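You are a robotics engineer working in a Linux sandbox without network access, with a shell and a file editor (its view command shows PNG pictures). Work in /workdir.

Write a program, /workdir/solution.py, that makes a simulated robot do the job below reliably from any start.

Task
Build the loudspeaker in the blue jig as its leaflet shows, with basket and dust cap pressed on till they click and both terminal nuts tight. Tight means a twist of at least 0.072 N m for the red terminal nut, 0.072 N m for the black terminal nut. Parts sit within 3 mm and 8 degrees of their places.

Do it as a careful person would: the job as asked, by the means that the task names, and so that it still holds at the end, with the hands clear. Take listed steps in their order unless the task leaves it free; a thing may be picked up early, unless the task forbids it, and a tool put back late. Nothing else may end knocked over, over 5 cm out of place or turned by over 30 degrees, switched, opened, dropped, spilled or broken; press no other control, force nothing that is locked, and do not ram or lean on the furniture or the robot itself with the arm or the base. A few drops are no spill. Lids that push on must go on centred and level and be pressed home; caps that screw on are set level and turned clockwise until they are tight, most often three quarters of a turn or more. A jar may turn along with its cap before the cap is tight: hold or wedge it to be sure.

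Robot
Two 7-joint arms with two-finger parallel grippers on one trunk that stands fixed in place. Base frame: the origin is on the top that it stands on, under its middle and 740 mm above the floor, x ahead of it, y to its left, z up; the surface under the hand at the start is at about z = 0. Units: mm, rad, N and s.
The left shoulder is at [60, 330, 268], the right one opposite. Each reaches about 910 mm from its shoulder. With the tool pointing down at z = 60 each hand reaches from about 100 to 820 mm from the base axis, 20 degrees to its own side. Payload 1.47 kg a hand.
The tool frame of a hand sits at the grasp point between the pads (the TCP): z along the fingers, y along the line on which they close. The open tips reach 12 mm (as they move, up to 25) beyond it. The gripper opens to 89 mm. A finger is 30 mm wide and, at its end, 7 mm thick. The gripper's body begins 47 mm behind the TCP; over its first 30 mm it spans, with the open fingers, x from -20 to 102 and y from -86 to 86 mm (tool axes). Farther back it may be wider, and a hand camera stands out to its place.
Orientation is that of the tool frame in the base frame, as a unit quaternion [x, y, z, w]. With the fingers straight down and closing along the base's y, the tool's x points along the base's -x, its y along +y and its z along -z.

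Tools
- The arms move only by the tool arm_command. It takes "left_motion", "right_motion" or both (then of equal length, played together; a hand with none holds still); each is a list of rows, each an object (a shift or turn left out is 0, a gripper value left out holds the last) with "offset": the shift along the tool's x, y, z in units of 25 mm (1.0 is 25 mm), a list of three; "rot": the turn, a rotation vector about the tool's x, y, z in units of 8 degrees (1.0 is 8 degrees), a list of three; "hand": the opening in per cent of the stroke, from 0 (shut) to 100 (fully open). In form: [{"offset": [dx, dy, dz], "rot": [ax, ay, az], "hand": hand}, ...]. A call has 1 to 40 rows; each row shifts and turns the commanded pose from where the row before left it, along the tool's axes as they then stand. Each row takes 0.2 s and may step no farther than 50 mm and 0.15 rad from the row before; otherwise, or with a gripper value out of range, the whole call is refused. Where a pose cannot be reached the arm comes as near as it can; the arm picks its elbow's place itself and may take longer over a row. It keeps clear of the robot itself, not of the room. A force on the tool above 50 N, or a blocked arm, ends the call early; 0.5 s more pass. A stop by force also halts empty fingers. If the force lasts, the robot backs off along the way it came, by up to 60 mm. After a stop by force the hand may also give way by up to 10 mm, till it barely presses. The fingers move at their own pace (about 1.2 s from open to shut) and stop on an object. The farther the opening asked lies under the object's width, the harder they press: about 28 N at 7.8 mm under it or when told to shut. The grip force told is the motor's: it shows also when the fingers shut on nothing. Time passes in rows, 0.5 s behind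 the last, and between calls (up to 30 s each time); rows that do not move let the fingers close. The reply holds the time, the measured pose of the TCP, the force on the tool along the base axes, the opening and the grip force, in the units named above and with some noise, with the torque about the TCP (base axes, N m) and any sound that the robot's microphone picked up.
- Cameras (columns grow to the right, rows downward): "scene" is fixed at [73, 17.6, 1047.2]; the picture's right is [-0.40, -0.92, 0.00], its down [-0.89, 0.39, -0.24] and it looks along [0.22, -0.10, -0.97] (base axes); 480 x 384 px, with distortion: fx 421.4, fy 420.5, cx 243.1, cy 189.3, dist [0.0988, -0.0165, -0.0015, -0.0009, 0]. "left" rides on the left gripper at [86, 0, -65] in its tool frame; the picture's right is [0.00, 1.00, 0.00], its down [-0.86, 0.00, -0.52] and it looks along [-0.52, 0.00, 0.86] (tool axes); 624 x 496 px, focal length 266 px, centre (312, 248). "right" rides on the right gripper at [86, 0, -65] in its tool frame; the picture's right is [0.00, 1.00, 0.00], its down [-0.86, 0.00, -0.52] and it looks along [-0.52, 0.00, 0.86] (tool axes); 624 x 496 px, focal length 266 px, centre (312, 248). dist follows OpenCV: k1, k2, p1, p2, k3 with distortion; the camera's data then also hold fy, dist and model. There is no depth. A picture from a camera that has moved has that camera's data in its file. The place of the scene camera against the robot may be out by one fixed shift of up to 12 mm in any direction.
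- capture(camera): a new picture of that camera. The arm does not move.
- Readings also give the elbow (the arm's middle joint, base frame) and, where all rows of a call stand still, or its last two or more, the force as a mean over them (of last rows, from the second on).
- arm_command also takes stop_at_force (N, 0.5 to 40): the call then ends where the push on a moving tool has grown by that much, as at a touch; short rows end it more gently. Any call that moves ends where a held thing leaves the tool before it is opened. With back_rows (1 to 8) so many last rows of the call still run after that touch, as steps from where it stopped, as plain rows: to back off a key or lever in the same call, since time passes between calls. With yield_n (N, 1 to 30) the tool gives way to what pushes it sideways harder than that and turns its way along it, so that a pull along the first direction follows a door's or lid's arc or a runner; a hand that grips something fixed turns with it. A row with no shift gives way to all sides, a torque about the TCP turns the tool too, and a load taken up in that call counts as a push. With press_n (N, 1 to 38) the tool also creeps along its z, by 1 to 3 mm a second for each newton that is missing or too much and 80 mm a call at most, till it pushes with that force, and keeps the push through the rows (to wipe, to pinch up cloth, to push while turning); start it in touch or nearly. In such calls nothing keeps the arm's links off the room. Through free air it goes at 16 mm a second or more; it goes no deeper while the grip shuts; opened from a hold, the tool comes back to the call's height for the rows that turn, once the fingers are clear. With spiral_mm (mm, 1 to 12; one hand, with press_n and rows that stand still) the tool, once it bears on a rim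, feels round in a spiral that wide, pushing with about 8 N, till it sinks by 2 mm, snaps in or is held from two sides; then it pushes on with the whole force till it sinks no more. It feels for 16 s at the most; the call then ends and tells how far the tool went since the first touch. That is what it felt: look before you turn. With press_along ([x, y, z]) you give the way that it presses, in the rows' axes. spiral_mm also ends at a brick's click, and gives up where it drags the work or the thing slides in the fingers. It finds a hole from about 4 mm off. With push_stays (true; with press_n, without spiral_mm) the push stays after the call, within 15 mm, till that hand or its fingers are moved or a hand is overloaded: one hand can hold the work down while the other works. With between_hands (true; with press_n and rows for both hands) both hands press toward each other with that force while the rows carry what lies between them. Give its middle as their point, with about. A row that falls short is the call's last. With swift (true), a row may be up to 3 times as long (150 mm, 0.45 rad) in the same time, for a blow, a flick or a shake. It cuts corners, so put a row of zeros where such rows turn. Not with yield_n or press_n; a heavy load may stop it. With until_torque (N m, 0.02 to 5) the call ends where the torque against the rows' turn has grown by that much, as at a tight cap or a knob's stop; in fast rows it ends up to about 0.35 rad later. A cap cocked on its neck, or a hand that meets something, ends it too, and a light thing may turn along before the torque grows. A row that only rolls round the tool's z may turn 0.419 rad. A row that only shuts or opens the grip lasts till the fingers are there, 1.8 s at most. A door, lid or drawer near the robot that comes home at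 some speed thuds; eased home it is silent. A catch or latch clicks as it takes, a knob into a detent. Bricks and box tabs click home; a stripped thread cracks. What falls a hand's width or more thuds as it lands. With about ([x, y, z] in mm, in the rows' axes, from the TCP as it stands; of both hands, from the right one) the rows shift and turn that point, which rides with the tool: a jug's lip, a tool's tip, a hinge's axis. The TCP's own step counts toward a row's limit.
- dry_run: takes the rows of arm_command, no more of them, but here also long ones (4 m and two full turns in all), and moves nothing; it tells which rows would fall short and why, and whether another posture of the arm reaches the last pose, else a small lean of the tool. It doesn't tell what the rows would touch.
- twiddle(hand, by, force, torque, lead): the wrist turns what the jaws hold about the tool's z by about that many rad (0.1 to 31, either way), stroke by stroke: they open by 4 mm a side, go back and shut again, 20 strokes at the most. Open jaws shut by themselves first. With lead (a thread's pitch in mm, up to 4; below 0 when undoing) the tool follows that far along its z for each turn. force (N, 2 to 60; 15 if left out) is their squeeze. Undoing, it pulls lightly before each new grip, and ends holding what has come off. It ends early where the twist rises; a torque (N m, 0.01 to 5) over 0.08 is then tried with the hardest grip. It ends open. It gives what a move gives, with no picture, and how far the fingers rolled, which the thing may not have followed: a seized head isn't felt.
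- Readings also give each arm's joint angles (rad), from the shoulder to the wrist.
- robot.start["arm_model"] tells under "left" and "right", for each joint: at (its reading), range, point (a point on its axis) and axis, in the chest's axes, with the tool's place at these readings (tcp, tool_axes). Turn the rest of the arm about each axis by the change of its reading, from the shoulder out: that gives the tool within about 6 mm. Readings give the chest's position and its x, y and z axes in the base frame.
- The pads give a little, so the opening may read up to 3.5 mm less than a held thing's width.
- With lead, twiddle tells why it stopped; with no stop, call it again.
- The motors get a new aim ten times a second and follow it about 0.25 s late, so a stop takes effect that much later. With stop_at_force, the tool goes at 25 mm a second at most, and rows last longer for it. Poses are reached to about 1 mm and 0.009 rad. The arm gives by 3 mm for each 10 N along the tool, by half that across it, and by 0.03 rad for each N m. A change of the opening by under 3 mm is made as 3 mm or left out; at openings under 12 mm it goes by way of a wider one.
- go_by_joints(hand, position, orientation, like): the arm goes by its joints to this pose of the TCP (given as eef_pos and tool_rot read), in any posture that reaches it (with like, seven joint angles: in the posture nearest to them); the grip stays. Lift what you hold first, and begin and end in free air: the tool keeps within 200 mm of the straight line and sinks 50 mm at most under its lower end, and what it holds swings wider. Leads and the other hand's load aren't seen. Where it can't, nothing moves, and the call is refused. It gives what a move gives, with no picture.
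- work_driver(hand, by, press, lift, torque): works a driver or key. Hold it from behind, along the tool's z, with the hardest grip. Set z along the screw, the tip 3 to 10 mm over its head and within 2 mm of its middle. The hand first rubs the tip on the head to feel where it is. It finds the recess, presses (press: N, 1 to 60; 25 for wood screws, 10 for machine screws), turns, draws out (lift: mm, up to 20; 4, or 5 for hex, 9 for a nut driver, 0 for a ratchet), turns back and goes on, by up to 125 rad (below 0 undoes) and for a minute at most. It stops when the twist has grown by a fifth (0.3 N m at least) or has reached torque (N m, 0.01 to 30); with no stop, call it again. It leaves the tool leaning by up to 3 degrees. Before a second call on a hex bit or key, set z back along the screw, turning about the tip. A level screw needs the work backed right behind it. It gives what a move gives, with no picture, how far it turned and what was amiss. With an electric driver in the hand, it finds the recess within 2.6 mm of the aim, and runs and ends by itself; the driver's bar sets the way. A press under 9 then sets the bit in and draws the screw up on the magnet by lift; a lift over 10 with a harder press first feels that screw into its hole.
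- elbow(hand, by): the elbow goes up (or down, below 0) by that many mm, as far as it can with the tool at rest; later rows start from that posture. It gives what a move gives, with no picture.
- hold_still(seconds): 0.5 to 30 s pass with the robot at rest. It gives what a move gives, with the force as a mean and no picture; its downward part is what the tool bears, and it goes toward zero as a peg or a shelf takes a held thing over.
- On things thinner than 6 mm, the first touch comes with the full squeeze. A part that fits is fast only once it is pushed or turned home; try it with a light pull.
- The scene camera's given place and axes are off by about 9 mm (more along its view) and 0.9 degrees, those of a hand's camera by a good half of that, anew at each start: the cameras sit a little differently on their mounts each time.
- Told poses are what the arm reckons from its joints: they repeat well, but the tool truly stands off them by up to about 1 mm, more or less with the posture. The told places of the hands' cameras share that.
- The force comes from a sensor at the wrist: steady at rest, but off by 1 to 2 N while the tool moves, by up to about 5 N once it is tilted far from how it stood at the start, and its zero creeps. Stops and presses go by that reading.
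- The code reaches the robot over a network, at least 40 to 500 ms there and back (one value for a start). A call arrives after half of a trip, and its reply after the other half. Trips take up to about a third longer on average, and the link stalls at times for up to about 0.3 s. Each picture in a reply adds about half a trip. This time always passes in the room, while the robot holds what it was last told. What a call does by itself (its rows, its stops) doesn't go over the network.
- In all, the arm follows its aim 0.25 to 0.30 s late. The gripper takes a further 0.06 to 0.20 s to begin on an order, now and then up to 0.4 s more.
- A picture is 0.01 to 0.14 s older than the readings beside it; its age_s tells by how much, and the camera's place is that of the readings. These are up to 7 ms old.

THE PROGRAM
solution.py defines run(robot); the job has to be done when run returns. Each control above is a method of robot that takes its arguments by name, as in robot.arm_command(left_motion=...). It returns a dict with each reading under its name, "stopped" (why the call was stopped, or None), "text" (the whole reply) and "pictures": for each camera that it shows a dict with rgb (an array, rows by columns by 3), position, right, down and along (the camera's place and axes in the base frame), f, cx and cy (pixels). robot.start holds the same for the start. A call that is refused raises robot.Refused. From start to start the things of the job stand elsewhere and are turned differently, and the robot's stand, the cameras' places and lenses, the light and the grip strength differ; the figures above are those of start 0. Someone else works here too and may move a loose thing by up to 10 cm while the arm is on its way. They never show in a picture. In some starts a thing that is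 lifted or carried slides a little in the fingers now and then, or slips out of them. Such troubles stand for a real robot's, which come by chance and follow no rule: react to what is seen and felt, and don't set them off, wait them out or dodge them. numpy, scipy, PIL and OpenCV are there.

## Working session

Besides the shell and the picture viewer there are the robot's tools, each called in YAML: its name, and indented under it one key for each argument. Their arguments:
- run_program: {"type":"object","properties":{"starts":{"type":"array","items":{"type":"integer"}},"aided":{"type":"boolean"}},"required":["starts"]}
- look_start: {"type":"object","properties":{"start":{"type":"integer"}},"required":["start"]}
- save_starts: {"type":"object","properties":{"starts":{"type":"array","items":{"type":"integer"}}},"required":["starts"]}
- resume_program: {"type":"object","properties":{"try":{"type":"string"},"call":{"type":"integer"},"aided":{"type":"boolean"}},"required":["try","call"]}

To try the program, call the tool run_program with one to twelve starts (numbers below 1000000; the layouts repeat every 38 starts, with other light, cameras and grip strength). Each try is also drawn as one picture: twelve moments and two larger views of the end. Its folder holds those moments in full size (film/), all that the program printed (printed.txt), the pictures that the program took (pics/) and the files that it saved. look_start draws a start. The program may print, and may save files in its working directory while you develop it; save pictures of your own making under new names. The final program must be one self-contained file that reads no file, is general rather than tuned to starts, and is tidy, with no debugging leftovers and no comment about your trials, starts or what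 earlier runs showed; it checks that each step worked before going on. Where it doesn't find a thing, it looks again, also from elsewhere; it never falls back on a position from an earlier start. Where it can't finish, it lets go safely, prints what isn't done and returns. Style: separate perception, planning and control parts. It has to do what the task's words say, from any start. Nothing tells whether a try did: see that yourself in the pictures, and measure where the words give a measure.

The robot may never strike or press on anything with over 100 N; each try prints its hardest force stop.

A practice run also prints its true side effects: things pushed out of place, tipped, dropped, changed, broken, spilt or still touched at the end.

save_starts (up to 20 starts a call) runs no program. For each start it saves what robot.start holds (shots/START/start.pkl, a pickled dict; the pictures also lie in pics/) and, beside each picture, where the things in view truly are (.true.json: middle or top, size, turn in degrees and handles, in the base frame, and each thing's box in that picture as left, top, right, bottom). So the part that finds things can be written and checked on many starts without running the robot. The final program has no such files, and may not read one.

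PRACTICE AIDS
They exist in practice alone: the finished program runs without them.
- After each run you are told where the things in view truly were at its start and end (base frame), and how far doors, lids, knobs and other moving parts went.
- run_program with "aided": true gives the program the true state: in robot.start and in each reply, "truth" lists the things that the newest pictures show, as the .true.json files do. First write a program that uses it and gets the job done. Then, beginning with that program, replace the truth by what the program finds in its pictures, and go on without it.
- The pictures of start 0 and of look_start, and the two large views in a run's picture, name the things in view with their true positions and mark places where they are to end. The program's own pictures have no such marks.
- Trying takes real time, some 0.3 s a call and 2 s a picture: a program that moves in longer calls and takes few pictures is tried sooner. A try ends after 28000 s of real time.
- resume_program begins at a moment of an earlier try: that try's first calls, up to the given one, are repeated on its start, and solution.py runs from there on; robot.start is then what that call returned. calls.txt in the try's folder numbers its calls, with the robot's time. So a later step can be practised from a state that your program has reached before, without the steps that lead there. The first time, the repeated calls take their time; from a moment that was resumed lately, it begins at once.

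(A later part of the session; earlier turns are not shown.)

run_program:
  starts: [266,267,268,269,270,271,272,273,274,275,276]

```text
start 266: the program ran to its end; ended at 1913 s after 1002 calls; force stops 0; side effects: none; picture: runs/066_start266/film.png
truly, at the start (base frame, mm): pole plate middle [240.0, 30.0, 11.0], turned 51.0 degrees; copper ring middle [498.0, -85.0, 3.0], turned 72.0 degrees; ring magnet middle [448.0, 63.0, 6.0], turned -177.0 degrees; top plate middle [176.0, -175.0, 6.0], turned 107.0 degrees; black terminal collar middle [286.0, -262.0, 4.0], turned 87.0 degrees; yellow spider middle [190.0, -253.0, 4.0], turned 1.0 degrees; speaker cone middle [349.0, -366.0, 24.0], turned 25.0 degrees; gasket segment middle [363.0, -472.0, 5.0], turned 7.0 degrees; gasket segment middle [237.0, -354.0, 5.0], turned 70.0 degrees; gasket segment middle [227.0, -429.0, 5.0], turned -1.0 degrees; gasket segment middle [349.0, -262.0, 5.0], turned -176.0 degrees; speaker basket middle [402.0, 196.0, 29.0], turned -84.0 degrees; red terminal nut middle [330.0, -52.0, 6.0], turned 47.0 degrees; black terminal nut middle [271.0, -211.0, 6.0], turned -48.0 degrees; dust cap middle [260.0, -47.0, 7.0], turned -137.0 degrees; cone stand middle [490.0, -380.0, 12.0], turned -90.0 degrees
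truly, at the end (base frame, mm): copper ring middle [385.0, -135.0, 17.0], turned 72.0 degrees; ring magnet middle [386.0, -135.0, 17.0], turned 152.0 degrees; black terminal collar middle [309.0, -152.0, 71.0], turned 34.0 degrees; speaker cone middle [386.0, -135.0, 47.0], turned -3.0 degrees; gasket segment middle [336.0, -136.0, 73.0], turned 91.0 degrees; gasket segment middle [386.0, -185.0, 73.0], turned 179.0 degrees; gasket segment middle [386.0, -85.0, 73.0], turned -1.0 degrees; gasket segment middle [436.0, -136.0, 73.0], turned -89.0 degrees; speaker basket middle [373.0, -135.0, 57.0], turned -90.0 degrees; red terminal nut middle [308.0, -116.0, 81.0], turned 54.0 degrees; black terminal nut middle [308.0, -152.0, 81.0], turned -25.0 degrees; dust cap middle [386.0, -135.0, 66.0], turned -122.0 degrees; loudspeaker leaflet middle [647.0, -114.0, 133.0], turned -90.0 degrees; two-way speaker leaflet middle [638.0, 590.0, 133.0], turned -90.0 degrees; damping block middle [490.0, 470.0, 15.0], turned -90.0 degrees; cone stand middle [490.0, -380.0, 12.0], turned -90.0 degrees
Moving the cone out of the way.
Drawing the gasket segment into the open.
Drawing the gasket segment into the open.
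Drawing the gasket segment into the open.
The gasket segment has slid in the fingers.
The loudspeaker is built.
cpu 187

start 267: the program ran to its end; ended at 1667 s after 1026 calls; force stops 0; side effects: none; picture: runs/066_start267/film.png
truly, at the start (base frame, mm): pole plate middle [215.0, 104.0, 11.0], turned -177.0 degrees; copper ring middle [332.0, 225.0, 3.0], turned 61.0 degrees; ring magnet middle [405.0, 224.0, 6.0], turned -64.0 degrees; top plate middle [210.0, 223.0, 6.0], turned -156.0 degrees; red terminal collar middle [284.0, -221.0, 4.0], turned -158.0 degrees; black terminal collar middle [457.0, -88.0, 4.0], turned 125.0 degrees; yellow spider middle [220.0, -15.0, 4.0], turned -95.0 degrees; speaker cone middle [341.0, -330.0, 24.0], turned -141.0 degrees; gasket segment middle [211.0, -306.0, 5.0], turned -83.0 degrees; gasket segment middle [318.0, -422.0, 5.0], turned -93.0 degrees; gasket segment middle [263.0, -295.0, 5.0], turned 86.0 degrees; gasket segment middle [393.0, -281.0, 5.0], turned 22.0 degrees; speaker basket middle [393.0, 40.0, 29.0], turned -65.0 degrees; red terminal nut middle [118.0, -158.0, 6.0], turned -35.0 degrees; dust cap middle [384.0, -215.0, 7.0], turned -46.0 degrees; cone stand middle [490.0, -380.0, 12.0], turned -90.0 degrees
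truly, at the end (base frame, mm): pole plate middle [386.0, -135.0, 17.0], turned 76.0 degrees; copper ring middle [385.0, -135.0, 17.0], turned 30.0 degrees; ring magnet middle [386.0, -135.0, 17.0], turned -97.0 degrees; top plate middle [386.0, -135.0, 26.0], turned 174.0 degrees; red terminal collar middle [309.0, -116.0, 71.0], turned -134.0 degrees; black terminal collar middle [309.0, -152.0, 71.0], turned 31.0 degrees; yellow spider middle [387.0, -135.0, 44.0], turned -155.0 degrees; speaker cone middle [386.0, -135.0, 47.0], turned -114.0 degrees; gasket segment middle [387.0, -85.0, 73.0], turned -1.0 degrees; gasket segment middle [436.0, -136.0, 73.0], turned -90.0 degrees; gasket segment middle [337.0, -135.0, 73.0], turned 89.0 degrees; gasket segment middle [386.0, -185.0, 73.0], turned 180.0 degrees; speaker basket middle [373.0, -135.0, 57.0], turned -91.0 degrees; red terminal nut middle [309.0, -116.0, 81.0], turned -89.0 degrees; black terminal nut middle [308.0, -152.0, 81.0], turned -8.0 degrees; dust cap middle [386.0, -135.0, 66.0], turned -17.0 degrees
Trouble: the fingers do not hold the top plate.
Trouble: the basket does not sit right.
Drawing the gasket segment into the open.
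Drawing the gasket segment into the open.
The loudspeaker is built.
cpu 250

start 268: the program ran to its end; ended at 1613 s after 883 calls; force stops 0; side effects: none; picture: runs/066_start268/film.png
truly, at the start (base frame, mm): pole plate middle [156.0, -130.0, 11.0], turned 93.0 degrees; copper ring middle [471.0, -254.0, 3.0], turned 30.0 degrees; ring magnet middle [127.0, -21.0, 6.0], turned -160.0 degrees; top plate middle [459.0, -385.0, 6.0], turned 89.0 degrees; red terminal collar middle [386.0, -428.0, 4.0], turned -14.0 degrees; black terminal collar middle [496.0, -295.0, 4.0], turned -169.0 degrees; yellow spider middle [274.0, -399.0, 4.0], turned -90.0 degrees; speaker cone middle [439.0, -534.0, 24.0], turned 0.0 degrees; gasket segment middle [284.0, -493.0, 5.0], turned -179.0 degrees; gasket segment middle [198.0, -276.0, 5.0], turned 144.0 degrees; gasket segment middle [310.0, -548.0, 5.0], turned -9.0 degrees; speaker basket middle [448.0, 29.0, 29.0], turned 170.0 degrees; red terminal nut middle [239.0, -147.0, 6.0], turned 157.0 degrees; black terminal nut middle [510.0, -203.0, 6.0], turned -145.0 degrees; dust cap middle [347.0, -358.0, 7.0], turned -137.0 degrees; cone stand middle [490.0, -480.0, 12.0], turned -90.0 degrees
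truly, at the end (base frame, mm): copper ring middle [386.0, -235.0, 17.0], turned 28.0 degrees; top plate middle [386.0, -235.0, 26.0], turned 118.0 degrees; black terminal collar middle [308.0, -253.0, 71.0], turned 133.0 degrees; speaker cone middle [385.0, -235.0, 47.0], turned -31.0 degrees; gasket segment middle [436.0, -236.0, 73.0], turned -90.0 degrees; gasket segment middle [336.0, -235.0, 73.0], turned 90.0 degrees; gasket segment middle [386.0, -286.0, 73.0], turned 180.0 degrees; gasket segment middle [387.0, -186.0, 73.0], turned -1.0 degrees; speaker basket middle [373.0, -235.0, 57.0], turned -91.0 degrees; red terminal nut middle [308.0, -216.0, 81.0], turned 91.0 degrees; black terminal nut middle [308.0, -252.0, 81.0], turned 120.0 degrees; dust cap middle [385.0, -235.0, 66.0], turned -77.0 degrees; loudspeaker leaflet middle [646.0, -237.0, 133.0], turned -91.0 degrees; two-way speaker leaflet middle [639.0, 490.0, 133.0], turned -90.0 degrees; cone stand middle [490.0, -480.0, 12.0], turned -90.0 degrees; damping block middle [490.0, 370.0, 15.0], turned -90.0 degrees
Drawing the gasket segment into the open.
Drawing the gasket segment into the open.
The loudspeaker is built.
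cpu 133

start 269: the program ran to its end; ended at 1679 s after 818 calls; force stops 0; side effects: none; picture: runs/066_start269/film.png
truly, at the start (base frame, mm): pole plate middle [262.0, -225.0, 11.0], turned -46.0 degrees; copper ring middle [120.0, -214.0, 3.0], turned 158.0 degrees; ring magnet middle [402.0, -173.0, 6.0], turned -122.0 degrees; top plate middle [198.0, -317.0, 6.0], turned -75.0 degrees; red terminal collar middle [403.0, -577.0, 4.0], turned 74.0 degrees; black terminal collar middle [514.0, -458.0, 4.0], turned 92.0 degrees; yellow spider middle [435.0, -475.0, 4.0], turned -117.0 degrees; speaker cone middle [167.0, -551.0, 24.0], turned -38.0 degrees; gasket segment middle [426.0, -669.0, 5.0], turned 157.0 degrees; gasket segment middle [217.0, -609.0, 5.0], turned 117.0 degrees; gasket segment middle [459.0, -409.0, 5.0], turned -178.0 degrees; gasket segment middle [320.0, -560.0, 5.0], turned -69.0 degrees; speaker basket middle [341.0, -4.0, 29.0], turned -100.0 degrees; red terminal nut middle [173.0, -423.0, 6.0], turned 150.0 degrees; black terminal nut middle [332.0, -417.0, 6.0], turned 169.0 degrees; dust cap middle [501.0, -272.0, 7.0], turned -30.0 degrees
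truly, at the end (base frame, mm): pole plate middle [385.0, -335.0, 17.0], turned -34.0 degrees; ring magnet middle [385.0, -336.0, 17.0], turned -172.0 degrees; black terminal collar middle [307.0, -352.0, 71.0], turned 166.0 degrees; speaker cone middle [385.0, -336.0, 47.0], turned 40.0 degrees; gasket segment middle [385.0, -386.0, 73.0], turned 179.0 degrees; gasket segment middle [435.0, -338.0, 73.0], turned -91.0 degrees; gasket segment middle [336.0, -336.0, 73.0], turned 89.0 degrees; gasket segment middle [386.0, -287.0, 73.0], turned -1.0 degrees; speaker basket middle [372.0, -336.0, 57.0], turned -91.0 degrees; red terminal nut middle [308.0, -316.0, 81.0], turned 116.0 degrees; black terminal nut middle [307.0, -352.0, 81.0], turned -150.0 degrees; dust cap middle [385.0, -336.0, 66.0], turned -16.0 degrees; loudspeaker leaflet middle [644.0, -356.0, 133.0], turned -90.0 degrees; two-way speaker leaflet middle [639.0, 390.0, 133.0], turned -90.0 degrees; cone stand middle [490.0, -580.0, 12.0], turned -90.0 degrees; open speaker cabinet middle [360.0, 390.0, 49.0], turned -90.0 degrees
Drawing the gasket segment into the open.
The gasket segment has slid in the fingers.
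The loudspeaker is built.
cpu 140

start 270: the program ran to its end; ended at 1770 s after 1068 calls; force stops 0; side effects: none; picture: runs/066_start270/film.png
truly, at the start (base frame, mm): pole plate middle [280.0, -32.0, 11.0], turned -25.0 degrees; copper ring middle [220.0, -234.0, 3.0], turned 6.0 degrees; ring magnet middle [259.0, 203.0, 6.0], turned -178.0 degrees; top plate middle [476.0, -256.0, 6.0], turned 64.0 degrees; red terminal collar middle [378.0, 15.0, 4.0], turned -69.0 degrees; black terminal collar middle [544.0, -452.0, 4.0], turned -9.0 degrees; yellow spider middle [391.0, -246.0, 4.0], turned -92.0 degrees; speaker cone middle [282.0, -406.0, 24.0], turned 176.0 degrees; gasket segment middle [114.0, -223.0, 5.0], turned 118.0 degrees; gasket segment middle [302.0, -279.0, 5.0], turned 44.0 degrees; gasket segment middle [221.0, -146.0, 5.0], turned 53.0 degrees; speaker basket middle [417.0, 195.0, 29.0], turned 80.0 degrees; red terminal nut middle [559.0, -404.0, 6.0], turned -132.0 degrees; black terminal nut middle [453.0, -74.0, 6.0], turned 28.0 degrees; dust cap middle [490.0, -145.0, 7.0], turned 9.0 degrees; cone stand middle [490.0, -380.0, 12.0], turned -90.0 degrees
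truly, at the end (base frame, mm): pole plate middle [385.0, -135.0, 17.0], turned -49.0 degrees; top plate middle [385.0, -135.0, 26.0], turned 78.0 degrees; red terminal collar middle [307.0, -118.0, 71.0], turned -148.0 degrees; black terminal collar middle [307.0, -154.0, 71.0], turned 70.0 degrees; yellow spider middle [385.0, -135.0, 44.0], turned -89.0 degrees; speaker cone middle [384.0, -135.0, 47.0], turned -134.0 degrees; gasket segment middle [435.0, -135.0, 73.0], turned -90.0 degrees; gasket segment middle [384.0, -85.0, 73.0], turned -1.0 degrees; gasket segment middle [384.0, -184.0, 73.0], turned -179.0 degrees; gasket segment middle [335.0, -135.0, 73.0], turned 90.0 degrees; speaker basket middle [372.0, -135.0, 57.0], turned -89.0 degrees; red terminal nut middle [306.0, -118.0, 81.0], turned -93.0 degrees; black terminal nut middle [307.0, -154.0, 81.0], turned -69.0 degrees; dust cap middle [384.0, -135.0, 66.0], turned -20.0 degrees; loudspeaker leaflet middle [648.0, -133.0, 133.0], turned -90.0 degrees; two-way speaker leaflet middle [639.0, 590.0, 133.0], turned -90.0 degrees
Trouble: the fingers do not hold the black nut.
Trouble: the gasket segment does not sit right.
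Drawing the gasket segment into the open.
The gasket segment has slid in the fingers.
Drawing the gasket segment into the open.
Drawing the gasket segment into the open.
Drawing the gasket segment into the open.
Drawing the gasket segment into the open.
The loudspeaker is built.
cpu 209

start 271: the program ran to its end; ended at 1980 s after 1158 calls; force stops 0; side effects: none; picture: runs/066_start271/film.png
truly, at the start (base frame, mm): pole plate middle [159.0, -268.0, 11.0], turned 96.0 degrees; copper ring middle [214.0, 58.0, 3.0], turned -111.0 degrees; ring magnet middle [222.0, 133.0, 6.0], turned -25.0 degrees; top plate middle [187.0, -20.0, 6.0], turned -166.0 degrees; red terminal collar middle [362.0, -348.0, 4.0], turned 131.0 degrees; black terminal collar middle [255.0, -119.0, 4.0], turned 124.0 degrees; yellow spider middle [413.0, -260.0, 4.0], turned -91.0 degrees; speaker cone middle [391.0, -227.0, 25.0], turned -67.0 degrees; gasket segment middle [167.0, -161.0, 5.0], turned 162.0 degrees; gasket segment middle [467.0, -42.0, 5.0], turned 122.0 degrees; gasket segment middle [280.0, -292.0, 5.0], turned -96.0 degrees; speaker basket middle [355.0, 145.0, 29.0], turned -169.0 degrees; red terminal nut middle [334.0, -395.0, 6.0], turned 1.0 degrees; black terminal nut middle [343.0, -42.0, 6.0], turned 162.0 degrees; dust cap middle [255.0, -63.0, 7.0], turned 173.0 degrees; cone stand middle [490.0, -380.0, 12.0], turned -90.0 degrees
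truly, at the end (base frame, mm): 
Moving the cone out of the way.
Trouble: the black nut does not sit right.
Trouble: it is not clear how the black nut lies.
Trouble: the fingers do not hold the black nut.
Drawing the black nut into the open.
Trouble: the gasket segment is not where it was.
Trouble: the gasket segment is not where it was.
Trouble: the gasket segment is not where it was.
Trouble: the gasket segment is not where it was.
Trouble: the gasket segment is not where it was.
Trouble: the gasket segment is not where it was.
Trouble: the gasket segment is not where it was.
Trouble: the gasket segment is not where it was.
Trouble: the gasket segment is not where it was.
Trouble: the gasket segment is not where it was.
Trouble: the gasket segment is not where it was.
Trouble: the gasket segment is not where it was.
Trouble: the gasket segment is not where it was.
Trouble: the gasket segment is not where it was.
Trouble: the gasket segment is not where it was.
Trouble: the gasket segment is not where it was.
Trouble: the gasket segment is not where it was.
Trouble: the gasket segment is not where it was.
Trouble: the gasket segment is not where it was.
Trouble: the gasket segment is not where it was.
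Trouble: the gasket segment is not where it was.
Trouble: the gasket segment is not where it was.
Giving up: too many tries failed.
Not done: black nut, spider, cone, dust cap, gasket segment, gasket segment, gasket segment, gasket segment
cpu 268

start 272: the program ran to its end; ended at 837 s after 529 calls; force stops 0; side effects: none; picture: runs/066_start272/film.png
truly, at the start (base frame, mm): copper ring middle [420.0, -256.0, 3.0], turned -15.0 degrees; ring magnet middle [234.0, -180.0, 6.0], turned 10.0 degrees; top plate middle [289.0, -9.0, 6.0], turned -140.0 degrees; red terminal collar middle [243.0, -268.0, 4.0], turned -72.0 degrees; black terminal collar middle [379.0, -622.0, 4.0], turned -137.0 degrees; yellow spider middle [109.0, -648.0, 4.0], turned -39.0 degrees; speaker cone middle [71.0, -515.0, 24.0], turned -55.0 degrees; gasket segment middle [250.0, -587.0, 5.0], turned -57.0 degrees; gasket segment middle [567.0, -679.0, 5.0], turned -53.0 degrees; gasket segment middle [166.0, -487.0, 5.0], turned -102.0 degrees; gasket segment middle [421.0, -328.0, 5.0], turned 54.0 degrees; speaker basket middle [397.0, -157.0, 29.0], turned -91.0 degrees; red terminal nut middle [181.0, -329.0, 6.0], turned -46.0 degrees; black terminal nut middle [364.0, -517.0, 6.0], turned 43.0 degrees; dust cap middle [316.0, -634.0, 7.0], turned -104.0 degrees; dome tweeter middle [380.0, 65.0, 14.0], turned -90.0 degrees
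truly, at the end (base frame, mm): pole plate middle [332.0, -316.0, 15.0], turned -111.0 degrees; copper ring middle [337.0, -361.0, 11.0], turned 179.0 degrees; ring magnet middle [336.0, -361.0, 17.0], turned -146.0 degrees; top plate middle [337.0, -427.0, 17.0], turned 136.0 degrees; red terminal collar middle [274.0, -370.0, 52.0], turned -42.0 degrees; black terminal collar middle [253.0, -397.0, 42.0], turned -90.0 degrees; yellow spider middle [109.0, -648.0, 4.0], turned -39.0 degrees; speaker cone middle [71.0, -515.0, 24.0], turned -55.0 degrees; gasket segment middle [250.0, -587.0, 5.0], turned -57.0 degrees; gasket segment middle [567.0, -679.0, 5.0], turned -53.0 degrees; gasket segment middle [166.0, -487.0, 5.0], turned -102.0 degrees; gasket segment middle [421.0, -328.0, 5.0], turned 54.0 degrees; speaker basket middle [318.0, -423.0, 44.0], turned -127.0 degrees; red terminal nut middle [272.0, -370.0, 62.0], turned 23.0 degrees; black terminal nut middle [250.0, -398.0, 55.0], turned 48.0 degrees; dust cap middle [316.0, -634.0, 7.0], turned -104.0 degrees
Giving up: the work no longer sits in the jig.
Not done: basket, black nut, spider, cone, dust cap, gasket segment, gasket segment, gasket segment, gasket segment
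cpu 93

start 273: the program ran to its end; ended at 2018 s after 1202 calls; force stops 0; side effects: none; picture: runs/066_start273/film.png
truly, at the start (base frame, mm): pole plate middle [244.0, -74.0, 11.0], turned -89.0 degrees; copper ring middle [227.0, -142.0, 3.0], turned -74.0 degrees; ring magnet middle [263.0, 134.0, 6.0], turned -148.0 degrees; top plate middle [94.0, -234.0, 6.0], turned 48.0 degrees; red terminal collar middle [174.0, -428.0, 4.0], turned 73.0 degrees; black terminal collar middle [431.0, -112.0, 4.0], turned 64.0 degrees; yellow spider middle [165.0, -361.0, 4.0], turned -87.0 degrees; speaker cone middle [314.0, -352.0, 24.0], turned 79.0 degrees; gasket segment middle [433.0, -318.0, 5.0], turned 61.0 degrees; gasket segment middle [203.0, -264.0, 5.0], turned -75.0 degrees; gasket segment middle [48.0, -463.0, 5.0], turned -24.0 degrees; speaker basket middle [413.0, 40.0, 29.0], turned -92.0 degrees; red terminal nut middle [340.0, -81.0, 6.0], turned -70.0 degrees; black terminal nut middle [409.0, -227.0, 6.0], turned -127.0 degrees; dust cap middle [149.0, -68.0, 7.0], turned 96.0 degrees; cone stand middle [440.0, -430.0, 12.0], turned -90.0 degrees
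truly, at the end (base frame, mm): pole plate middle [336.0, -185.0, 17.0], turned -135.0 degrees; copper ring middle [336.0, -185.0, 17.0], turned -119.0 degrees; ring magnet middle [336.0, -185.0, 17.0], turned -179.0 degrees; top plate middle [336.0, -185.0, 26.0], turned 107.0 degrees; red terminal collar middle [258.0, -167.0, 71.0], turned -49.0 degrees; black terminal collar middle [258.0, -203.0, 71.0], turned 89.0 degrees; yellow spider middle [336.0, -184.0, 44.0], turned 33.0 degrees; speaker cone middle [336.0, -185.0, 47.0], turned 154.0 degrees; gasket segment middle [385.0, -184.0, 73.0], turned -90.0 degrees; gasket segment middle [335.0, -134.0, 73.0], turned 1.0 degrees; gasket segment middle [286.0, -184.0, 73.0], turned 90.0 degrees; gasket segment middle [336.0, -234.0, 73.0], turned -179.0 degrees; speaker basket middle [323.0, -185.0, 57.0], turned -90.0 degrees; red terminal nut middle [257.0, -167.0, 81.0], turned -107.0 degrees; black terminal nut middle [258.0, -203.0, 81.0], turned 5.0 degrees; dust cap middle [336.0, -185.0, 66.0], turned 51.0 degrees
Drawing the top plate into the open.
Trouble: stopped in row 6 (right hand): the held thing left the tool.
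Trouble: the gasket segment is not where it was.
Trouble: stopped in row 6 (right hand): the held thing left the tool.
Drawing the gasket segment into the open.
Trouble: stopped (right hand): the held thing left the tool.
The gasket segment has slid in the fingers.
The loudspeaker is built.
cpu 266

start 274: the program ran to its end; ended at 1668 s after 956 calls; force stops 0; side effects: none; picture: runs/066_start274/film.png
truly, at the start (base frame, mm): pole plate middle [181.0, -247.0, 11.0], turned 168.0 degrees; copper ring middle [457.0, -93.0, 3.0], turned 51.0 degrees; ring magnet middle [171.0, -149.0, 6.0], turned 163.0 degrees; top plate middle [360.0, -74.0, 6.0], turned -76.0 degrees; red terminal collar middle [321.0, -461.0, 4.0], turned -77.0 degrees; black terminal collar middle [295.0, -115.0, 4.0], turned 163.0 degrees; speaker cone middle [418.0, -335.0, 24.0], turned 116.0 degrees; gasket segment middle [249.0, -477.0, 5.0], turned 4.0 degrees; gasket segment middle [346.0, -538.0, 5.0], turned 4.0 degrees; gasket segment middle [469.0, -325.0, 5.0], turned 72.0 degrees; gasket segment middle [511.0, -550.0, 5.0], turned -10.0 degrees; speaker basket middle [377.0, 83.0, 29.0], turned 18.0 degrees; red terminal nut middle [255.0, -145.0, 6.0], turned 157.0 degrees; black terminal nut middle [281.0, -393.0, 6.0], turned 131.0 degrees; dust cap middle [480.0, -217.0, 7.0], turned -68.0 degrees; cone stand middle [490.0, -480.0, 12.0], turned -90.0 degrees
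truly, at the end (base frame, mm): copper ring middle [386.0, -235.0, 17.0], turned 36.0 degrees; top plate middle [385.0, -236.0, 26.0], turned -108.0 degrees; red terminal collar middle [308.0, -217.0, 71.0], turned -45.0 degrees; black terminal collar middle [308.0, -253.0, 71.0], turned 179.0 degrees; speaker cone middle [385.0, -236.0, 47.0], turned 148.0 degrees; gasket segment middle [385.0, -186.0, 73.0], turned 0.0 degrees; gasket segment middle [336.0, -235.0, 73.0], turned 89.0 degrees; gasket segment middle [385.0, -286.0, 73.0], turned -180.0 degrees; gasket segment middle [435.0, -237.0, 73.0], turned -91.0 degrees; speaker basket middle [372.0, -236.0, 57.0], turned -91.0 degrees; red terminal nut middle [308.0, -217.0, 81.0], turned 121.0 degrees; black terminal nut middle [307.0, -253.0, 81.0], turned 169.0 degrees; dust cap middle [385.0, -236.0, 66.0], turned 7.0 degrees; loudspeaker leaflet middle [641.0, -245.0, 133.0], turned -91.0 degrees; two-way speaker leaflet middle [639.0, 490.0, 133.0], turned -90.0 degrees; cone stand middle [490.0, -480.0, 12.0], turned -90.0 degrees
Trouble: the black collar is not where it was.
Moving the cone out of the way.
Trouble: stopped (right hand): the held thing left the tool.
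Moving the cone out of the way.
Drawing the gasket segment into the open.
The gasket segment has slid in the fingers.
Drawing the gasket segment into the open.
The loudspeaker is built.
cpu 177

start 275: the program ran to its end; ended at 1494 s after 919 calls; force stops 0; side effects: none; picture: runs/066_start275/film.png
truly, at the start (base frame, mm): pole plate middle [183.0, 26.0, 11.0], turned -89.0 degrees; copper ring middle [425.0, -56.0, 3.0], turned 73.0 degrees; ring magnet middle [305.0, 152.0, 6.0], turned 164.0 degrees; top plate middle [208.0, -125.0, 6.0], turned 37.0 degrees; red terminal collar middle [297.0, -90.0, 4.0], turned 19.0 degrees; black terminal collar middle [571.0, -485.0, 4.0], turned -138.0 degrees; yellow spider middle [469.0, -231.0, 4.0], turned 154.0 degrees; speaker cone middle [202.0, -287.0, 24.0], turned 71.0 degrees; gasket segment middle [307.0, -392.0, 5.0], turned -5.0 degrees; gasket segment middle [150.0, -497.0, 5.0], turned 107.0 degrees; gasket segment middle [389.0, -476.0, 5.0], turned -171.0 degrees; gasket segment middle [283.0, -471.0, 5.0], turned 104.0 degrees; speaker basket middle [451.0, 66.0, 29.0], turned -81.0 degrees; red terminal nut middle [306.0, 29.0, 6.0], turned 25.0 degrees; black terminal nut middle [408.0, -359.0, 6.0], turned 32.0 degrees; dust cap middle [486.0, -325.0, 7.0], turned -85.0 degrees
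truly, at the end (base frame, mm): copper ring middle [385.0, -184.0, 17.0], turned 57.0 degrees; ring magnet middle [386.0, -185.0, 17.0], turned 130.0 degrees; top plate middle [386.0, -185.0, 26.0], turned -9.0 degrees; red terminal collar middle [309.0, -167.0, 71.0], turned -24.0 degrees; black terminal collar middle [308.0, -203.0, 71.0], turned -151.0 degrees; yellow spider middle [386.0, -185.0, 44.0], turned 139.0 degrees; speaker cone middle [385.0, -185.0, 47.0], turned -26.0 degrees; gasket segment middle [436.0, -186.0, 73.0], turned -91.0 degrees; gasket segment middle [336.0, -185.0, 73.0], turned 90.0 degrees; gasket segment middle [385.0, -236.0, 73.0], turned 179.0 degrees; gasket segment middle [386.0, -135.0, 73.0], turned -1.0 degrees; speaker basket middle [373.0, -185.0, 57.0], turned -90.0 degrees; red terminal nut middle [308.0, -167.0, 81.0], turned 7.0 degrees; black terminal nut middle [308.0, -203.0, 81.0], turned 74.0 degrees; dust cap middle [385.0, -185.0, 66.0], turned -71.0 degrees; loudspeaker leaflet middle [646.0, -179.0, 133.0], turned -91.0 degrees
The pole plate has slid in the fingers.
Trouble: stopped (right hand): the held thing left the tool.
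Drawing the gasket segment into the open.
The gasket segment has slid in the fingers.
The gasket segment has slid in the fingers.
The gasket segment has slid in the fingers.
The gasket segment has slid in the fingers.
The loudspeaker is built.
cpu 160

start 276: the program ran to its end; ended at 1629 s after 957 calls; force stops 0; side effects: none; picture: runs/066_start276/film.png
truly, at the start (base frame, mm): pole plate middle [253.0, -250.0, 11.0], turned 116.0 degrees; copper ring middle [286.0, -344.0, 3.0], turned -87.0 degrees; ring magnet middle [353.0, -280.0, 6.0], turned 99.0 degrees; top plate middle [146.0, -222.0, 6.0], turned 33.0 degrees; red terminal collar middle [434.0, -266.0, 4.0], turned 34.0 degrees; black terminal collar middle [345.0, -773.0, 4.0], turned 97.0 degrees; yellow spider middle [445.0, -587.0, 4.0], turned -148.0 degrees; speaker cone middle [328.0, -693.0, 33.0], turned 118.0 degrees; gasket segment middle [134.0, -456.0, 5.0], turned -26.0 degrees; gasket segment middle [114.0, -678.0, 5.0], turned -161.0 degrees; gasket segment middle [323.0, -688.0, 5.0], turned -92.0 degrees; gasket segment middle [538.0, -755.0, 5.0], turned 168.0 degrees; speaker basket middle [397.0, -100.0, 29.0], turned 89.0 degrees; red terminal nut middle [104.0, -547.0, 6.0], turned -134.0 degrees; black terminal nut middle [238.0, -397.0, 6.0], turned 103.0 degrees; dust cap middle [501.0, -458.0, 7.0], turned -101.0 degrees
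truly, at the end (base frame, mm): copper ring middle [386.0, -435.0, 17.0], turned -96.0 degrees; ring magnet middle [386.0, -435.0, 17.0], turned 73.0 degrees; red terminal collar middle [308.0, -418.0, 71.0], turned 95.0 degrees; speaker cone middle [385.0, -435.0, 47.0], turned 155.0 degrees; gasket segment middle [336.0, -435.0, 73.0], turned 90.0 degrees; gasket segment middle [436.0, -435.0, 73.0], turned -89.0 degrees; gasket segment middle [386.0, -485.0, 73.0], turned -179.0 degrees; gasket segment middle [385.0, -385.0, 73.0], turned 1.0 degrees; speaker basket middle [373.0, -435.0, 57.0], turned -89.0 degrees; red terminal nut middle [308.0, -418.0, 81.0], turned -137.0 degrees; black terminal nut middle [308.0, -454.0, 81.0], turned -126.0 degrees; dust cap middle [385.0, -435.0, 66.0], turned -57.0 degrees; loudspeaker leaflet middle [641.0, -372.0, 133.0], turned -92.0 degrees; cone stand middle [490.0, -680.0, 12.0], turned -90.0 degrees; two-way speaker leaflet middle [639.0, 290.0, 133.0], turned -90.0 degrees; open speaker cabinet middle [360.0, 290.0, 49.0], turned -90.0 degrees
Moving the cone out of the way.
Drawing the black collar into the open.
Drawing the gasket segment into the open.
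The gasket segment has slid in the fingers.
The gasket segment has slid in the fingers.
Trouble: stopped in row 5 (right hand): the held thing left the tool.
Trouble: stopped (right hand): the held thing left the tool.
The loudspeaker is built.
cpu 207
```

```bash
cd /workdir; ./hp 066; ./pr 066_start272 130 | awk '/--- black nut/{p=1} p' | head -30; n=$(grep -E "until_torque" runs/066_start272/log.txt | tail -1 | cut -d' ' -f1); ./lg 066_start272 $((n-3)) $((n+18)) 260
```

```text
066_start273 1 heard: thud
066_start274 1 heard: thud
066_start275 1 heard: thud
066_start276 1 heard: thud
--- black nut 691.1 429
locate black nut [0 -0.1 0.1] [365.4 -518.1 0.3] 0.95
down black nut lean 0 20.5 20.4 True [-0.3 -0.1 0.3 0.3 0 0]
grip [0 0 0 0 0 0.] 0.55
load 20.4 [-0.1 -0.1 0] 0.1
stud [0 0.1 -5.7] [-0.3 -1 0.3] 0.4 False
on [-0.3 -0.2 -4.3] [-0.4 -1.1 -1.2]
basket [1.3 -0.8 27.8 -0.1 0.1 -0.3] 0.81 [0.1 0.2]
built black nut [-0.2 0.1 1.1 0.2 -0.9 0] 0.83 True
stroke 270 [-0.4 0 1.8 0 -0.1 89.8] [-0.1 -0.9 0.8] 0.01 False 
stroke 270 [-0.2 0.3 1.9 0 -0.1 89.8] [-0.2 -0.8 0.8] -0.01 False 
stroke 270 [0.1 0 1.6 0.1 -0.2 -61.3] [-0.9 -1.1 1.5] -0.01 True 
twists [0 0.01 0.01 0 0 0.01 0.01 0.01 0.01 0.01 0.01 0 0.01 0.01 0.01 0 0 0 0 0.01 -0.01 0 0 0.02]
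stroke 270 [-0.1 -0.6 1.5 -0.3 0 -69] [0.4 -0.6 0.5] 0.02 False 
basket [4.4 -0.9 28.3 0.1 0.1 -1] 0.25 [0 0]
built basket [3.2 -0.9 -0.3 0.5 0.1 -1] 0.27 True
basket [4.6 -0.8 28 0.2 -0.3 -0.9] 0.24 [0 0]
built basket [3.7 -0.8 -0.3 0.9 -0.7 -1] 0.23 True
basket [4.6 -0.9 28.2 0 -0.2 -0.8] 0.2 [0 0]
built basket [3.5 -0.7 0 0.7 -0.5 -1] 0.21 True
Giving up: the work no longer sits in the jig.
Not done: basket, black nut, spider, cone, dust cap, gasket segment, gasket segment, gasket segment, gasket segment
474 gj {,'position': [257.87,-403.54,126.2]} -> 771.7 [257.5,-404.0,126.2] [-0.2,-0.8,0.6] [0.12,-0.03,-0.01] 28.0 0.2 []
475 ac {(1,{[0.0,-0.0,0.712],}),'stop_at_force': 5.0} -> 773.0 [257.6,-403.3,107.8] [0.2,-0.9,0.5] [0.14,0.02,0.0] 28.0 0.0 []
476 ac {(1,{'hand': 0.0})} -> 774.2 [257.8,-403.3,108.0] [0.6,-1.0,1.0] [0.13,0.05,-0.01] 20.8 27.5 []
477 ac {(12,{'rot': [0.0,0.0,2.812]}),'until_torque': 0.06,'press_n': 3} -> 775.7 [258.0,-403.5,107.8] [-0.9,-1.1,1.5] [0.12,-0.05,-0.01] 20.8 28.1 ['stopped in row 4: the torque grew by the amount asked']
#   stroke 270 [  0.1   0.    1.6   0.1  -0.2 -61.3] [-0.9 -1.1  1.5] -0.01 True 
478 ac {(1,{'hand': 28.121})} -> 777.0 [258.1,-403.6,107.8] [0.0,-0.9,0.4] [0.14,0.01,0.0] 24.8 0.0 []
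479 ac {(1,{[0.0,0.0,-0.56],})} -> 777.8 [258.4,-403.5,122.1] [-0.2,-0.9,0.4] [0.13,-0.04,0.0] 24.8 0.1 []
480 ac {(1,{'hand': 30.934})} -> 779.1 [258.5,-403.5,122.0] [-0.1,-0.9,0.4] [0.14,-0.02,0.0] 28.0 0.1 []
481 gj {,'position': [257.87,-403.54,126.2]} -> 780.9 [257.6,-403.0,126.0] [0.2,-0.7,0.7] [0.11,0.03,-0.01] 28.0 0.1 []
482 ac {(1,{[0.0,-0.0,0.724],}),'stop_at_force': 5.0} -> 782.2 [257.3,-403.4,107.8] [0.1,-0.7,0.5] [0.11,0.02,0.0] 28.0 0.1 []
483 ac {(1,{'hand': 0.0})} -> 783.4 [258.2,-403.6,107.9] [-0.1,-0.9,0.7] [0.13,-0.01,-0.01] 20.8 28.0 []
484 ac {(1,{[0.0,0.0,0.0],'rot': [-0.0,0.0,0.375]})} -> 784.2 [258.2,-403.6,107.9] [-0.1,-0.7,0.9] [0.16,-0.03,0.01] 20.8 28.1 []
485 ac {(1,{[0.0,0.0,0.0],'rot': [0.0,0.0,0.375]})} -> 785.0 [258.2,-403.5,107.9] [-0.1,-0.8,0.5] [0.14,-0.03,0.01] 20.8 28.3 []
486 ac {(1,{[0.0,0.0,0.0],'rot': [0.0,-0.0,0.375]})} -> 785.7 [258.2,-403.4,107.9] [0.1,-0.7,1.0] [0.13,0.01,0.0] 20.8 28.3 []
487 ac {(1,{[0.0,0.0,0.0],'rot': [0.0,-0.0,0.375]})} -> 786.5 [258.2,-403.4,107.9] [-0.1,-0.4,0.7] [0.1,-0.06,0.0] 20.8 27.6 []
488 ac {(1,{[0.0,0.0,0.0],'rot': [0.0,0.0,0.375]})} -> 787.3 [258.3,-403.4,107.9] [-0.1,-0.5,0.3] [0.13,-0.05,0.01] 20.8 27.7 []
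489 ac {(1,{[0.0,0.0,0.0],'rot': [0.0,-0.0,0.375]})} -> 788.1 [258.3,-403.3,107.9] [-0.1,-0.7,0.6] [0.13,-0.01,0.01] 20.8 27.9 []
490 ac {(1,{[0.0,0.0,0.0],'rot': [0.0,0.0,0.375]})} -> 788.8 [258.3,-403.7,107.9] [0.3,-0.3,0.7] [0.11,0.02,0.01] 20.8 28.0 []
491 ac {(1,{[0.0,0.0,0.0],'rot': [-0.0,0.0,0.375]})} -> 789.6 [258.3,-403.7,107.8] [0.2,-0.5,0.4] [0.13,0.0,0.01] 20.8 27.8 []
492 ac {(1,{[0.0,0.0,0.0],'rot': [0.0,-0.0,0.375]})} -> 790.4 [258.3,-403.6,107.8] [0.0,-0.8,0.7] [0.16,-0.02,0.01] 20.8 28.2 []
493 ac {(1,{[0.0,0.0,0.0],'rot': [0.0,-0.0,0.375]})} -> 791.2 [258.2,-403.4,107.8] [0.3,-0.8,0.3] [0.16,-0.01,0.01] 20.8 27.7 []
494 ac {(1,{[0.0,0.0,0.0],'rot': [0.0,0.0,0.375]})} -> 791.9 [258.2,-403.4,107.8] [0.2,-0.8,0.7] [0.15,0.0,0.0] 20.8 27.6 []
495 ac {(1,{[0.0,0.0,0.0],'rot': [0.0,0.0,0.375]})} -> 792.7 [258.2,-403.3,107.8] [0.1,-0.7,0.5] [0.15,-0.02,0.01] 20.8 28.1 []
```

```bash
cd /workdir; ./pr 066_start271 150 | awk '/--- black nut/{p=1} p' | head -75
```

```text
--- black nut 739.3 423
locate black nut [-0.1 0 0.2] [343.1 -41.2 0.4] 0.99
down black nut lean 0 20.5 20.8 True [0 -0.1 -0.3 0 0.2 0.1]
grip [0.4 0.1 0] 0.97
load 20.8 [0.5 0 0] 0.4
stud [-0.7 0.4 -2.2] [-0.2 -0.4 0] -0.4 True
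eased [0.2 0.2 -0.3] [-0.2 -0.5 -0.6]
eased [0 0.4 0.6] [-0.3 -0.6 -0.5]
eased [0.1 0.2 2.5] [-0.2 -0.5 -0.5]
stud [-0.9 -0.2 -4.1] [-0.6 -0.5 0.5] -0.4 True
on [0.1 0.1 -3.1] [-0.2 -0.4 -0.5]
basket [1.5 -0.2 28.5 0 0 -0.8] 0.82 [0 0.]
built black nut [-1.8 0.2 -0.3 -0.1 -0.4 0] 0.33 True
basket [1.5 -0.5 28.4 -0.1 0 -0.8] 0.8 [0 0.2]
built black nut [-1 -0.5 -1.8 -0.7 0.3 0] 0.37 True
basket [1.5 -0.5 28.2 -0.1 -0.1 -0.8] 0.77 [-0.1 0]
built black nut [-0.1 -0.4 0 -0.9 2 0] 0.4 True
Trouble: the black nut does not sit right.
found black nut [310 -140 78.] 91 0.77
--- black nut 839.1 491
either way [87.51 66.76 0.61] [93.16 66.94 0.65]
locate black nut [2.7 14 0.2 5.6 -4.9 178.8] [312.6 -126 77.7] 0.65
either way [89.93 67.44 0.81] [91.14 67.24 0.83]
locate black nut [-2.8 -13.8 -0.1 13.3 -5.9 179.3] [309.8 -139.7 77.6] 0.83
either way [87.9 67.11 0.75] [89.35 67.03 0.7]
locate black nut [0 0 -0.4 2.6 -3.4 -0.2] [309.8 -139.8 77.2] 0.75
Trouble: it is not clear how the black nut lies.
basket [1.4 -0.3 28 0.1 0 -0.6] 0.77 [0 0.]
built basket [0.1 -0.6 -0.3 0 0 -0.8] 0.78 True
--- black nut 894.6 520
either way [89.03 67.45 0.74] [93.67 67.06 0.74]
locate black nut [0.2 -0.1 0.4 -1.3 -1 1.1] [310 -139.9 77.6] 0.74
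down black nut lean 0 20.5 20.4 False [-1.4 -0.2 0.3 -0.3 0.2 0.2]
grip [-3.7 -0.1 -0.1 0 0.6 -2.3] 0.63
load 20.4 [0 0 0] 0.0
aside [306 -23 26.] 28 [0.2 0.3 14.8 -0.2 0 0.1]
forget cone [174 18 0.]
forget dust cap [256 -62 0.]
found cone [165 18 7.] 44 0.97
found black nut [312 -2 -1.] 0 0.93
found dust cap [167 59 0] 0 0.57
either way [0 -1.66 1] [180 -0.36 1]
locate black nut [-0.1 -0.1 11.6 180 0 0] [311.4 -1.6 11.6] 1.0
either way [180 -0.94 0.99] [0 -1.86 0.88]
locate black nut [-0.2 0.2 -0.6] [311.2 -1.4 11.1] 0.99
down black nut lean 50 20.5 20.8 False [0.5 0.2 -0.2 0.1 0.1 0]
grip [0 0.2 0] 0.71
load 20.8 [0.6 0.2 -0.5 0.2 0 0.3] 0.2
aside [312 112 30.] 88 [-0.3 0.2 -1 0.1 0.1 0]
found black nut [301 64 -1.] 0 1.0
either way [0 -1.84 1] [180 -0.6 1]
locate black nut [-0.3 0.1 11.4 180 0 0] [300.7 63.8 11.4] 1.0
either way [180 -0.83 0.97] [0 -2.11 0.96]
locate black nut [-0.2 -0.1 -0.2] [300.4 63.7 11.2] 0.97
down black nut lean 50 20.5 0.0 False [0 -0.5 0.5 -0.1 -0.3 0.1]
Trouble: the fingers do not hold the black nut.
found black nut [353 72 -1.] 0 0.98
--- black nut 1056.9 605
either way [0 -1.86 0.97] [180 -0.71 1]
locate black nut [-0.5 0.4 11.3 180 0 0] [352.7 72 11.3] 1.0
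either way [180 -1.33 0.97] [0 -2.46 0.95]
locate black nut [0.1 -0.3 -0.6] [352.8 71.7 10.7] 0.97
down black nut lean 50 20.5 20.4 False [0 -0.5 0 -0.1 0 0.1]
grip [0 0.1 0] 0.63
load 20.4 [1 0.1 -0.9 -0.2 0 -0.2] 0.2
aside [432 52 30.] 88 [0.1 -0.2 -1 -0.2 0 -0.1]
found black nut [441 -4 -1.] 0 0.95
either way [0 -1.42 0.78] [180 -0.79 0.97]
locate black nut [0.1 -0.1 11.2 180 0 0] [440.6 -4.2 11.2] 0.97
either way [180 -1.05 0.96] [0 -1.83 0.8]
locate black nut [-0.2 0 -0.3] [440.4 -4.2 10.9] 0.96
Drawing the black nut into the open.
drag [-5 30.] [[-0.5, -0.9, 0.0], [-0.5, 0.3, -0.8]] [-0.1 0.1 0.2 0.2 -0.1 0] [0.4 -0.3 1.7]
drag [-5.2 29.6 0.3 0.1 -0.1 0.1] [0.3 -1.8 3.9] None
found black nut [436 24 -1.] 0 1.0
```

```bash
cd /workdir; ./lg 066_start272 503 512 200; ./pr 066_start271 150 | awk '/--- black nut/{p=1} p' | sed -n '76,125p' | grep -v "either way"; ./pr 066_start271 150 | grep -e "found gasket" -e "forget gasket" | sort | uniq -c | sort -rn | head; ./pr 066_start270 150 | awk '/--- black nut/{p=1} /--- spider/{p=0} p' | grep -v -e stroke -e basket | head -24
```

```text
503 ac {(1,{[0.0,0.0,0.0],'rot': [0.0,-0.0,0.375]})} -> 799.0 [258.3,-403.4,107.8] [-0.4,-0.6,0.7] [0.12,-0.07,-0.01] 20.8 28.1 []
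504 ac {(1,{[0.0,0.0,0.0],'rot': [-0.0,-0.0,0.375]})} -> 799.8 [258.3,-403.7,107.7] [0.2,1.5,0.4] [0.23,-0.05,0.0] 20.8 28.3 []
505 ac {(1,{[0.0,0.0,0.0],'rot': [0.0,-0.0,0.375]})} -> 800.6 [258.0,-403.7,107.8] [-0.7,-0.3,0.5] [0.12,-0.01,0.0] 20.8 28.0 []
506 ac {(1,{[0.0,0.0,0.0],'rot': [0.0,-0.0,0.375]})} -> 801.4 [257.8,-404.1,107.7] [0.4,-0.6,0.5] [0.05,0.03,0.02] 20.8 27.8 []
#   twists [ 0.    0.01  0.01  0.    0.    0.01  0.01  0.01  0.01  0.01  0.01  0.    0.01  0.01  0.01  0.    0.    0.    0.    0.01 -0.01  0.    0.    0.02]
#   stroke 270 [ 0.4 -0.6  0.5] 0.02 False 
507 ac {(1,{'hand': 28.121})} -> 802.5 [257.7,-403.9,108.0] [-0.1,-0.8,0.4] [0.12,-0.01,0.0] 24.8 0.0 []
508 ac {(1,{[0.0,0.0,-0.56],})} -> 803.3 [258.0,-403.2,122.4] [-0.2,-0.7,0.3] [0.11,-0.05,0.0] 24.8 0.1 []
509 ac {(1,{'hand': 30.934})} -> 804.6 [257.9,-403.3,122.3] [-0.2,-0.8,0.3] [0.12,-0.03,0.0] 27.6 0.0 []
510 gj {,'position': [257.87,-403.54,126.2]} -> 806.5 [257.6,-403.7,126.1] [-0.2,-1.0,0.2] [0.15,-0.03,-0.01] 27.6 0.0 []
511 ac {(1,{[0.0,-0.0,0.736],}),'stop_at_force': 5.0} -> 807.8 [257.2,-403.8,107.4] [0.0,-0.8,0.5] [0.12,0.0,0.0] 27.6 0.1 []
512 ac {(1,{'hand': 0.0})} -> 809.2 [257.1,-403.7,107.4] [-0.1,-0.7,0.4] [0.11,-0.02,0.0] 0.0 22.8 []
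locate black nut [-0.3 0.3 11.5 180 0 0] [435.4 24.4 11.5] 1.0
locate black nut [-0.1 0.1 -0.4] [435.4 24.5 11.1] 1.0
down black nut lean 50 20.5 20.4 False [0.2 0.1 -0.3 -0.2 0.1 -0.1]
grip [-0.1 0.2 -0.1] 0.75
load 20.4 [1.1 0.2 -1 0.1 0 0.1] 0.2
aside [350 106 30.] 88 [0.1 0 -0.7 0 -0.1 0]
found black nut [386 70 -1.] 0 0.99
locate black nut [-0.4 0 11.5 180 0 0] [385.7 69.9 11.5] 1.0
locate black nut [-0.2 0.1 -0.2] [385.6 70.1 11.3] 0.99
down black nut lean 50 20.5 20.4 False [0.1 -0.1 -0.4 0 0.1 0.1]
grip [-0.3 0.1 -0.3] 0.59
load 20.4 [1.2 0.1 -1.2 0.2 0 0.2] 0.2
aside [288 88 30.] 88 [0 0.2 -1 -0.1 0 -0.1]
found black nut [301 44 -1.] 0 0.98
locate black nut [-0.3 0 11.3 180 0 0] [300.3 43.5 11.3] 1.0
locate black nut [0.2 0.1 -0.3] [300.4 43.6 11] 0.98
forget gasket segment [166 -165 0.]
Trouble: the gasket segment is not where it was.
found gasket segment [166 -166 0] 0 0.79
--- black nut 1351.6 758
locate black nut [0 0 -0.3] [300.5 43.6 10.8] 0.99
forget gasket segment [166 -166 0.]
Trouble: the gasket segment is not where it was.
found gasket segment [166 -165 0] 0 0.78
--- black nut 1381.5 777
locate black nut [-0.1 -0.1 -0.2] [300.4 43.5 10.6] 0.99
forget gasket segment [166 -165 0.]
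Trouble: the gasket segment is not where it was.
found gasket segment [166 -166 0] 0 0.74
--- black nut 1411.2 796
locate black nut [-0.1 -0.1 0] [300.3 43.5 10.6] 0.99
forget gasket segment [166 -166 0.]
Trouble: the gasket segment is not where it was.
found gasket segment [166 -165 0] 0 0.75
--- black nut 1441.1 815
locate black nut [0 0.1 -0.1] [300.3 43.6 10.6] 0.98
forget gasket segment [166 -165 0.]
Trouble: the gasket segment is not where it was.
found gasket segment [166 -166 0] 0 0.8
--- black nut 1471.2 834
     15 forget gasket segment [166 -165 0.]
      7 forget gasket segment [166 -166 0.]
      5 found gasket segment [166 -165 0] 0 0.78
      2 found gasket segment [166 -166 0] 0 0.8
      2 found gasket segment [166 -165 0] 0 0.79
      1 found gasket segment [462 -45 0.] 0 0.85
      1 found gasket segment [287 -291 0.] 0 0.76
      1 found gasket segment [208 -430 -1.] 0 0.79
      1 found gasket segment [166 -166 0] 0 0.81
      1 found gasket segment [166 -166 0] 0 0.79
--- black nut 710.5 427
locate black nut [-0.6 0 0] [454.1 -72.7 0.2] 1.0
down black nut lean 0 20.5 0.0 True [0.2 0.1 -0.3 0 0 0.2]
Trouble: the fingers do not hold the black nut.
found black nut [526 -93 1.] 0 0.98
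--- black nut 746.2 445
either way [0 0.16 0.98] [180 1.24 1]
locate black nut [-0.8 -0.4 0.2] [525.4 -93.3 0.2] 0.98
down black nut lean 0 20.5 20.7 True [0.3 0 0.3 0 -0.1 0]
grip [-0.3 -0.2 0] 0.91
load 20.7 [-0.3 -0.2 0] 0.3
stud [0.5 0 -5.3] [-0.4 0 -0.3] 0.2 False
on [-0.1 -0.3 -4.7] [0 0 -1.7]
built black nut [-0.2 0.2 1 -0.1 -0.5 0] 0.89 True
twists [0 0.08 0.09 0.13 0.17]
built black nut [-0.4 -0.1 0.4 -0.9 0.5 0] 0.86 True
```

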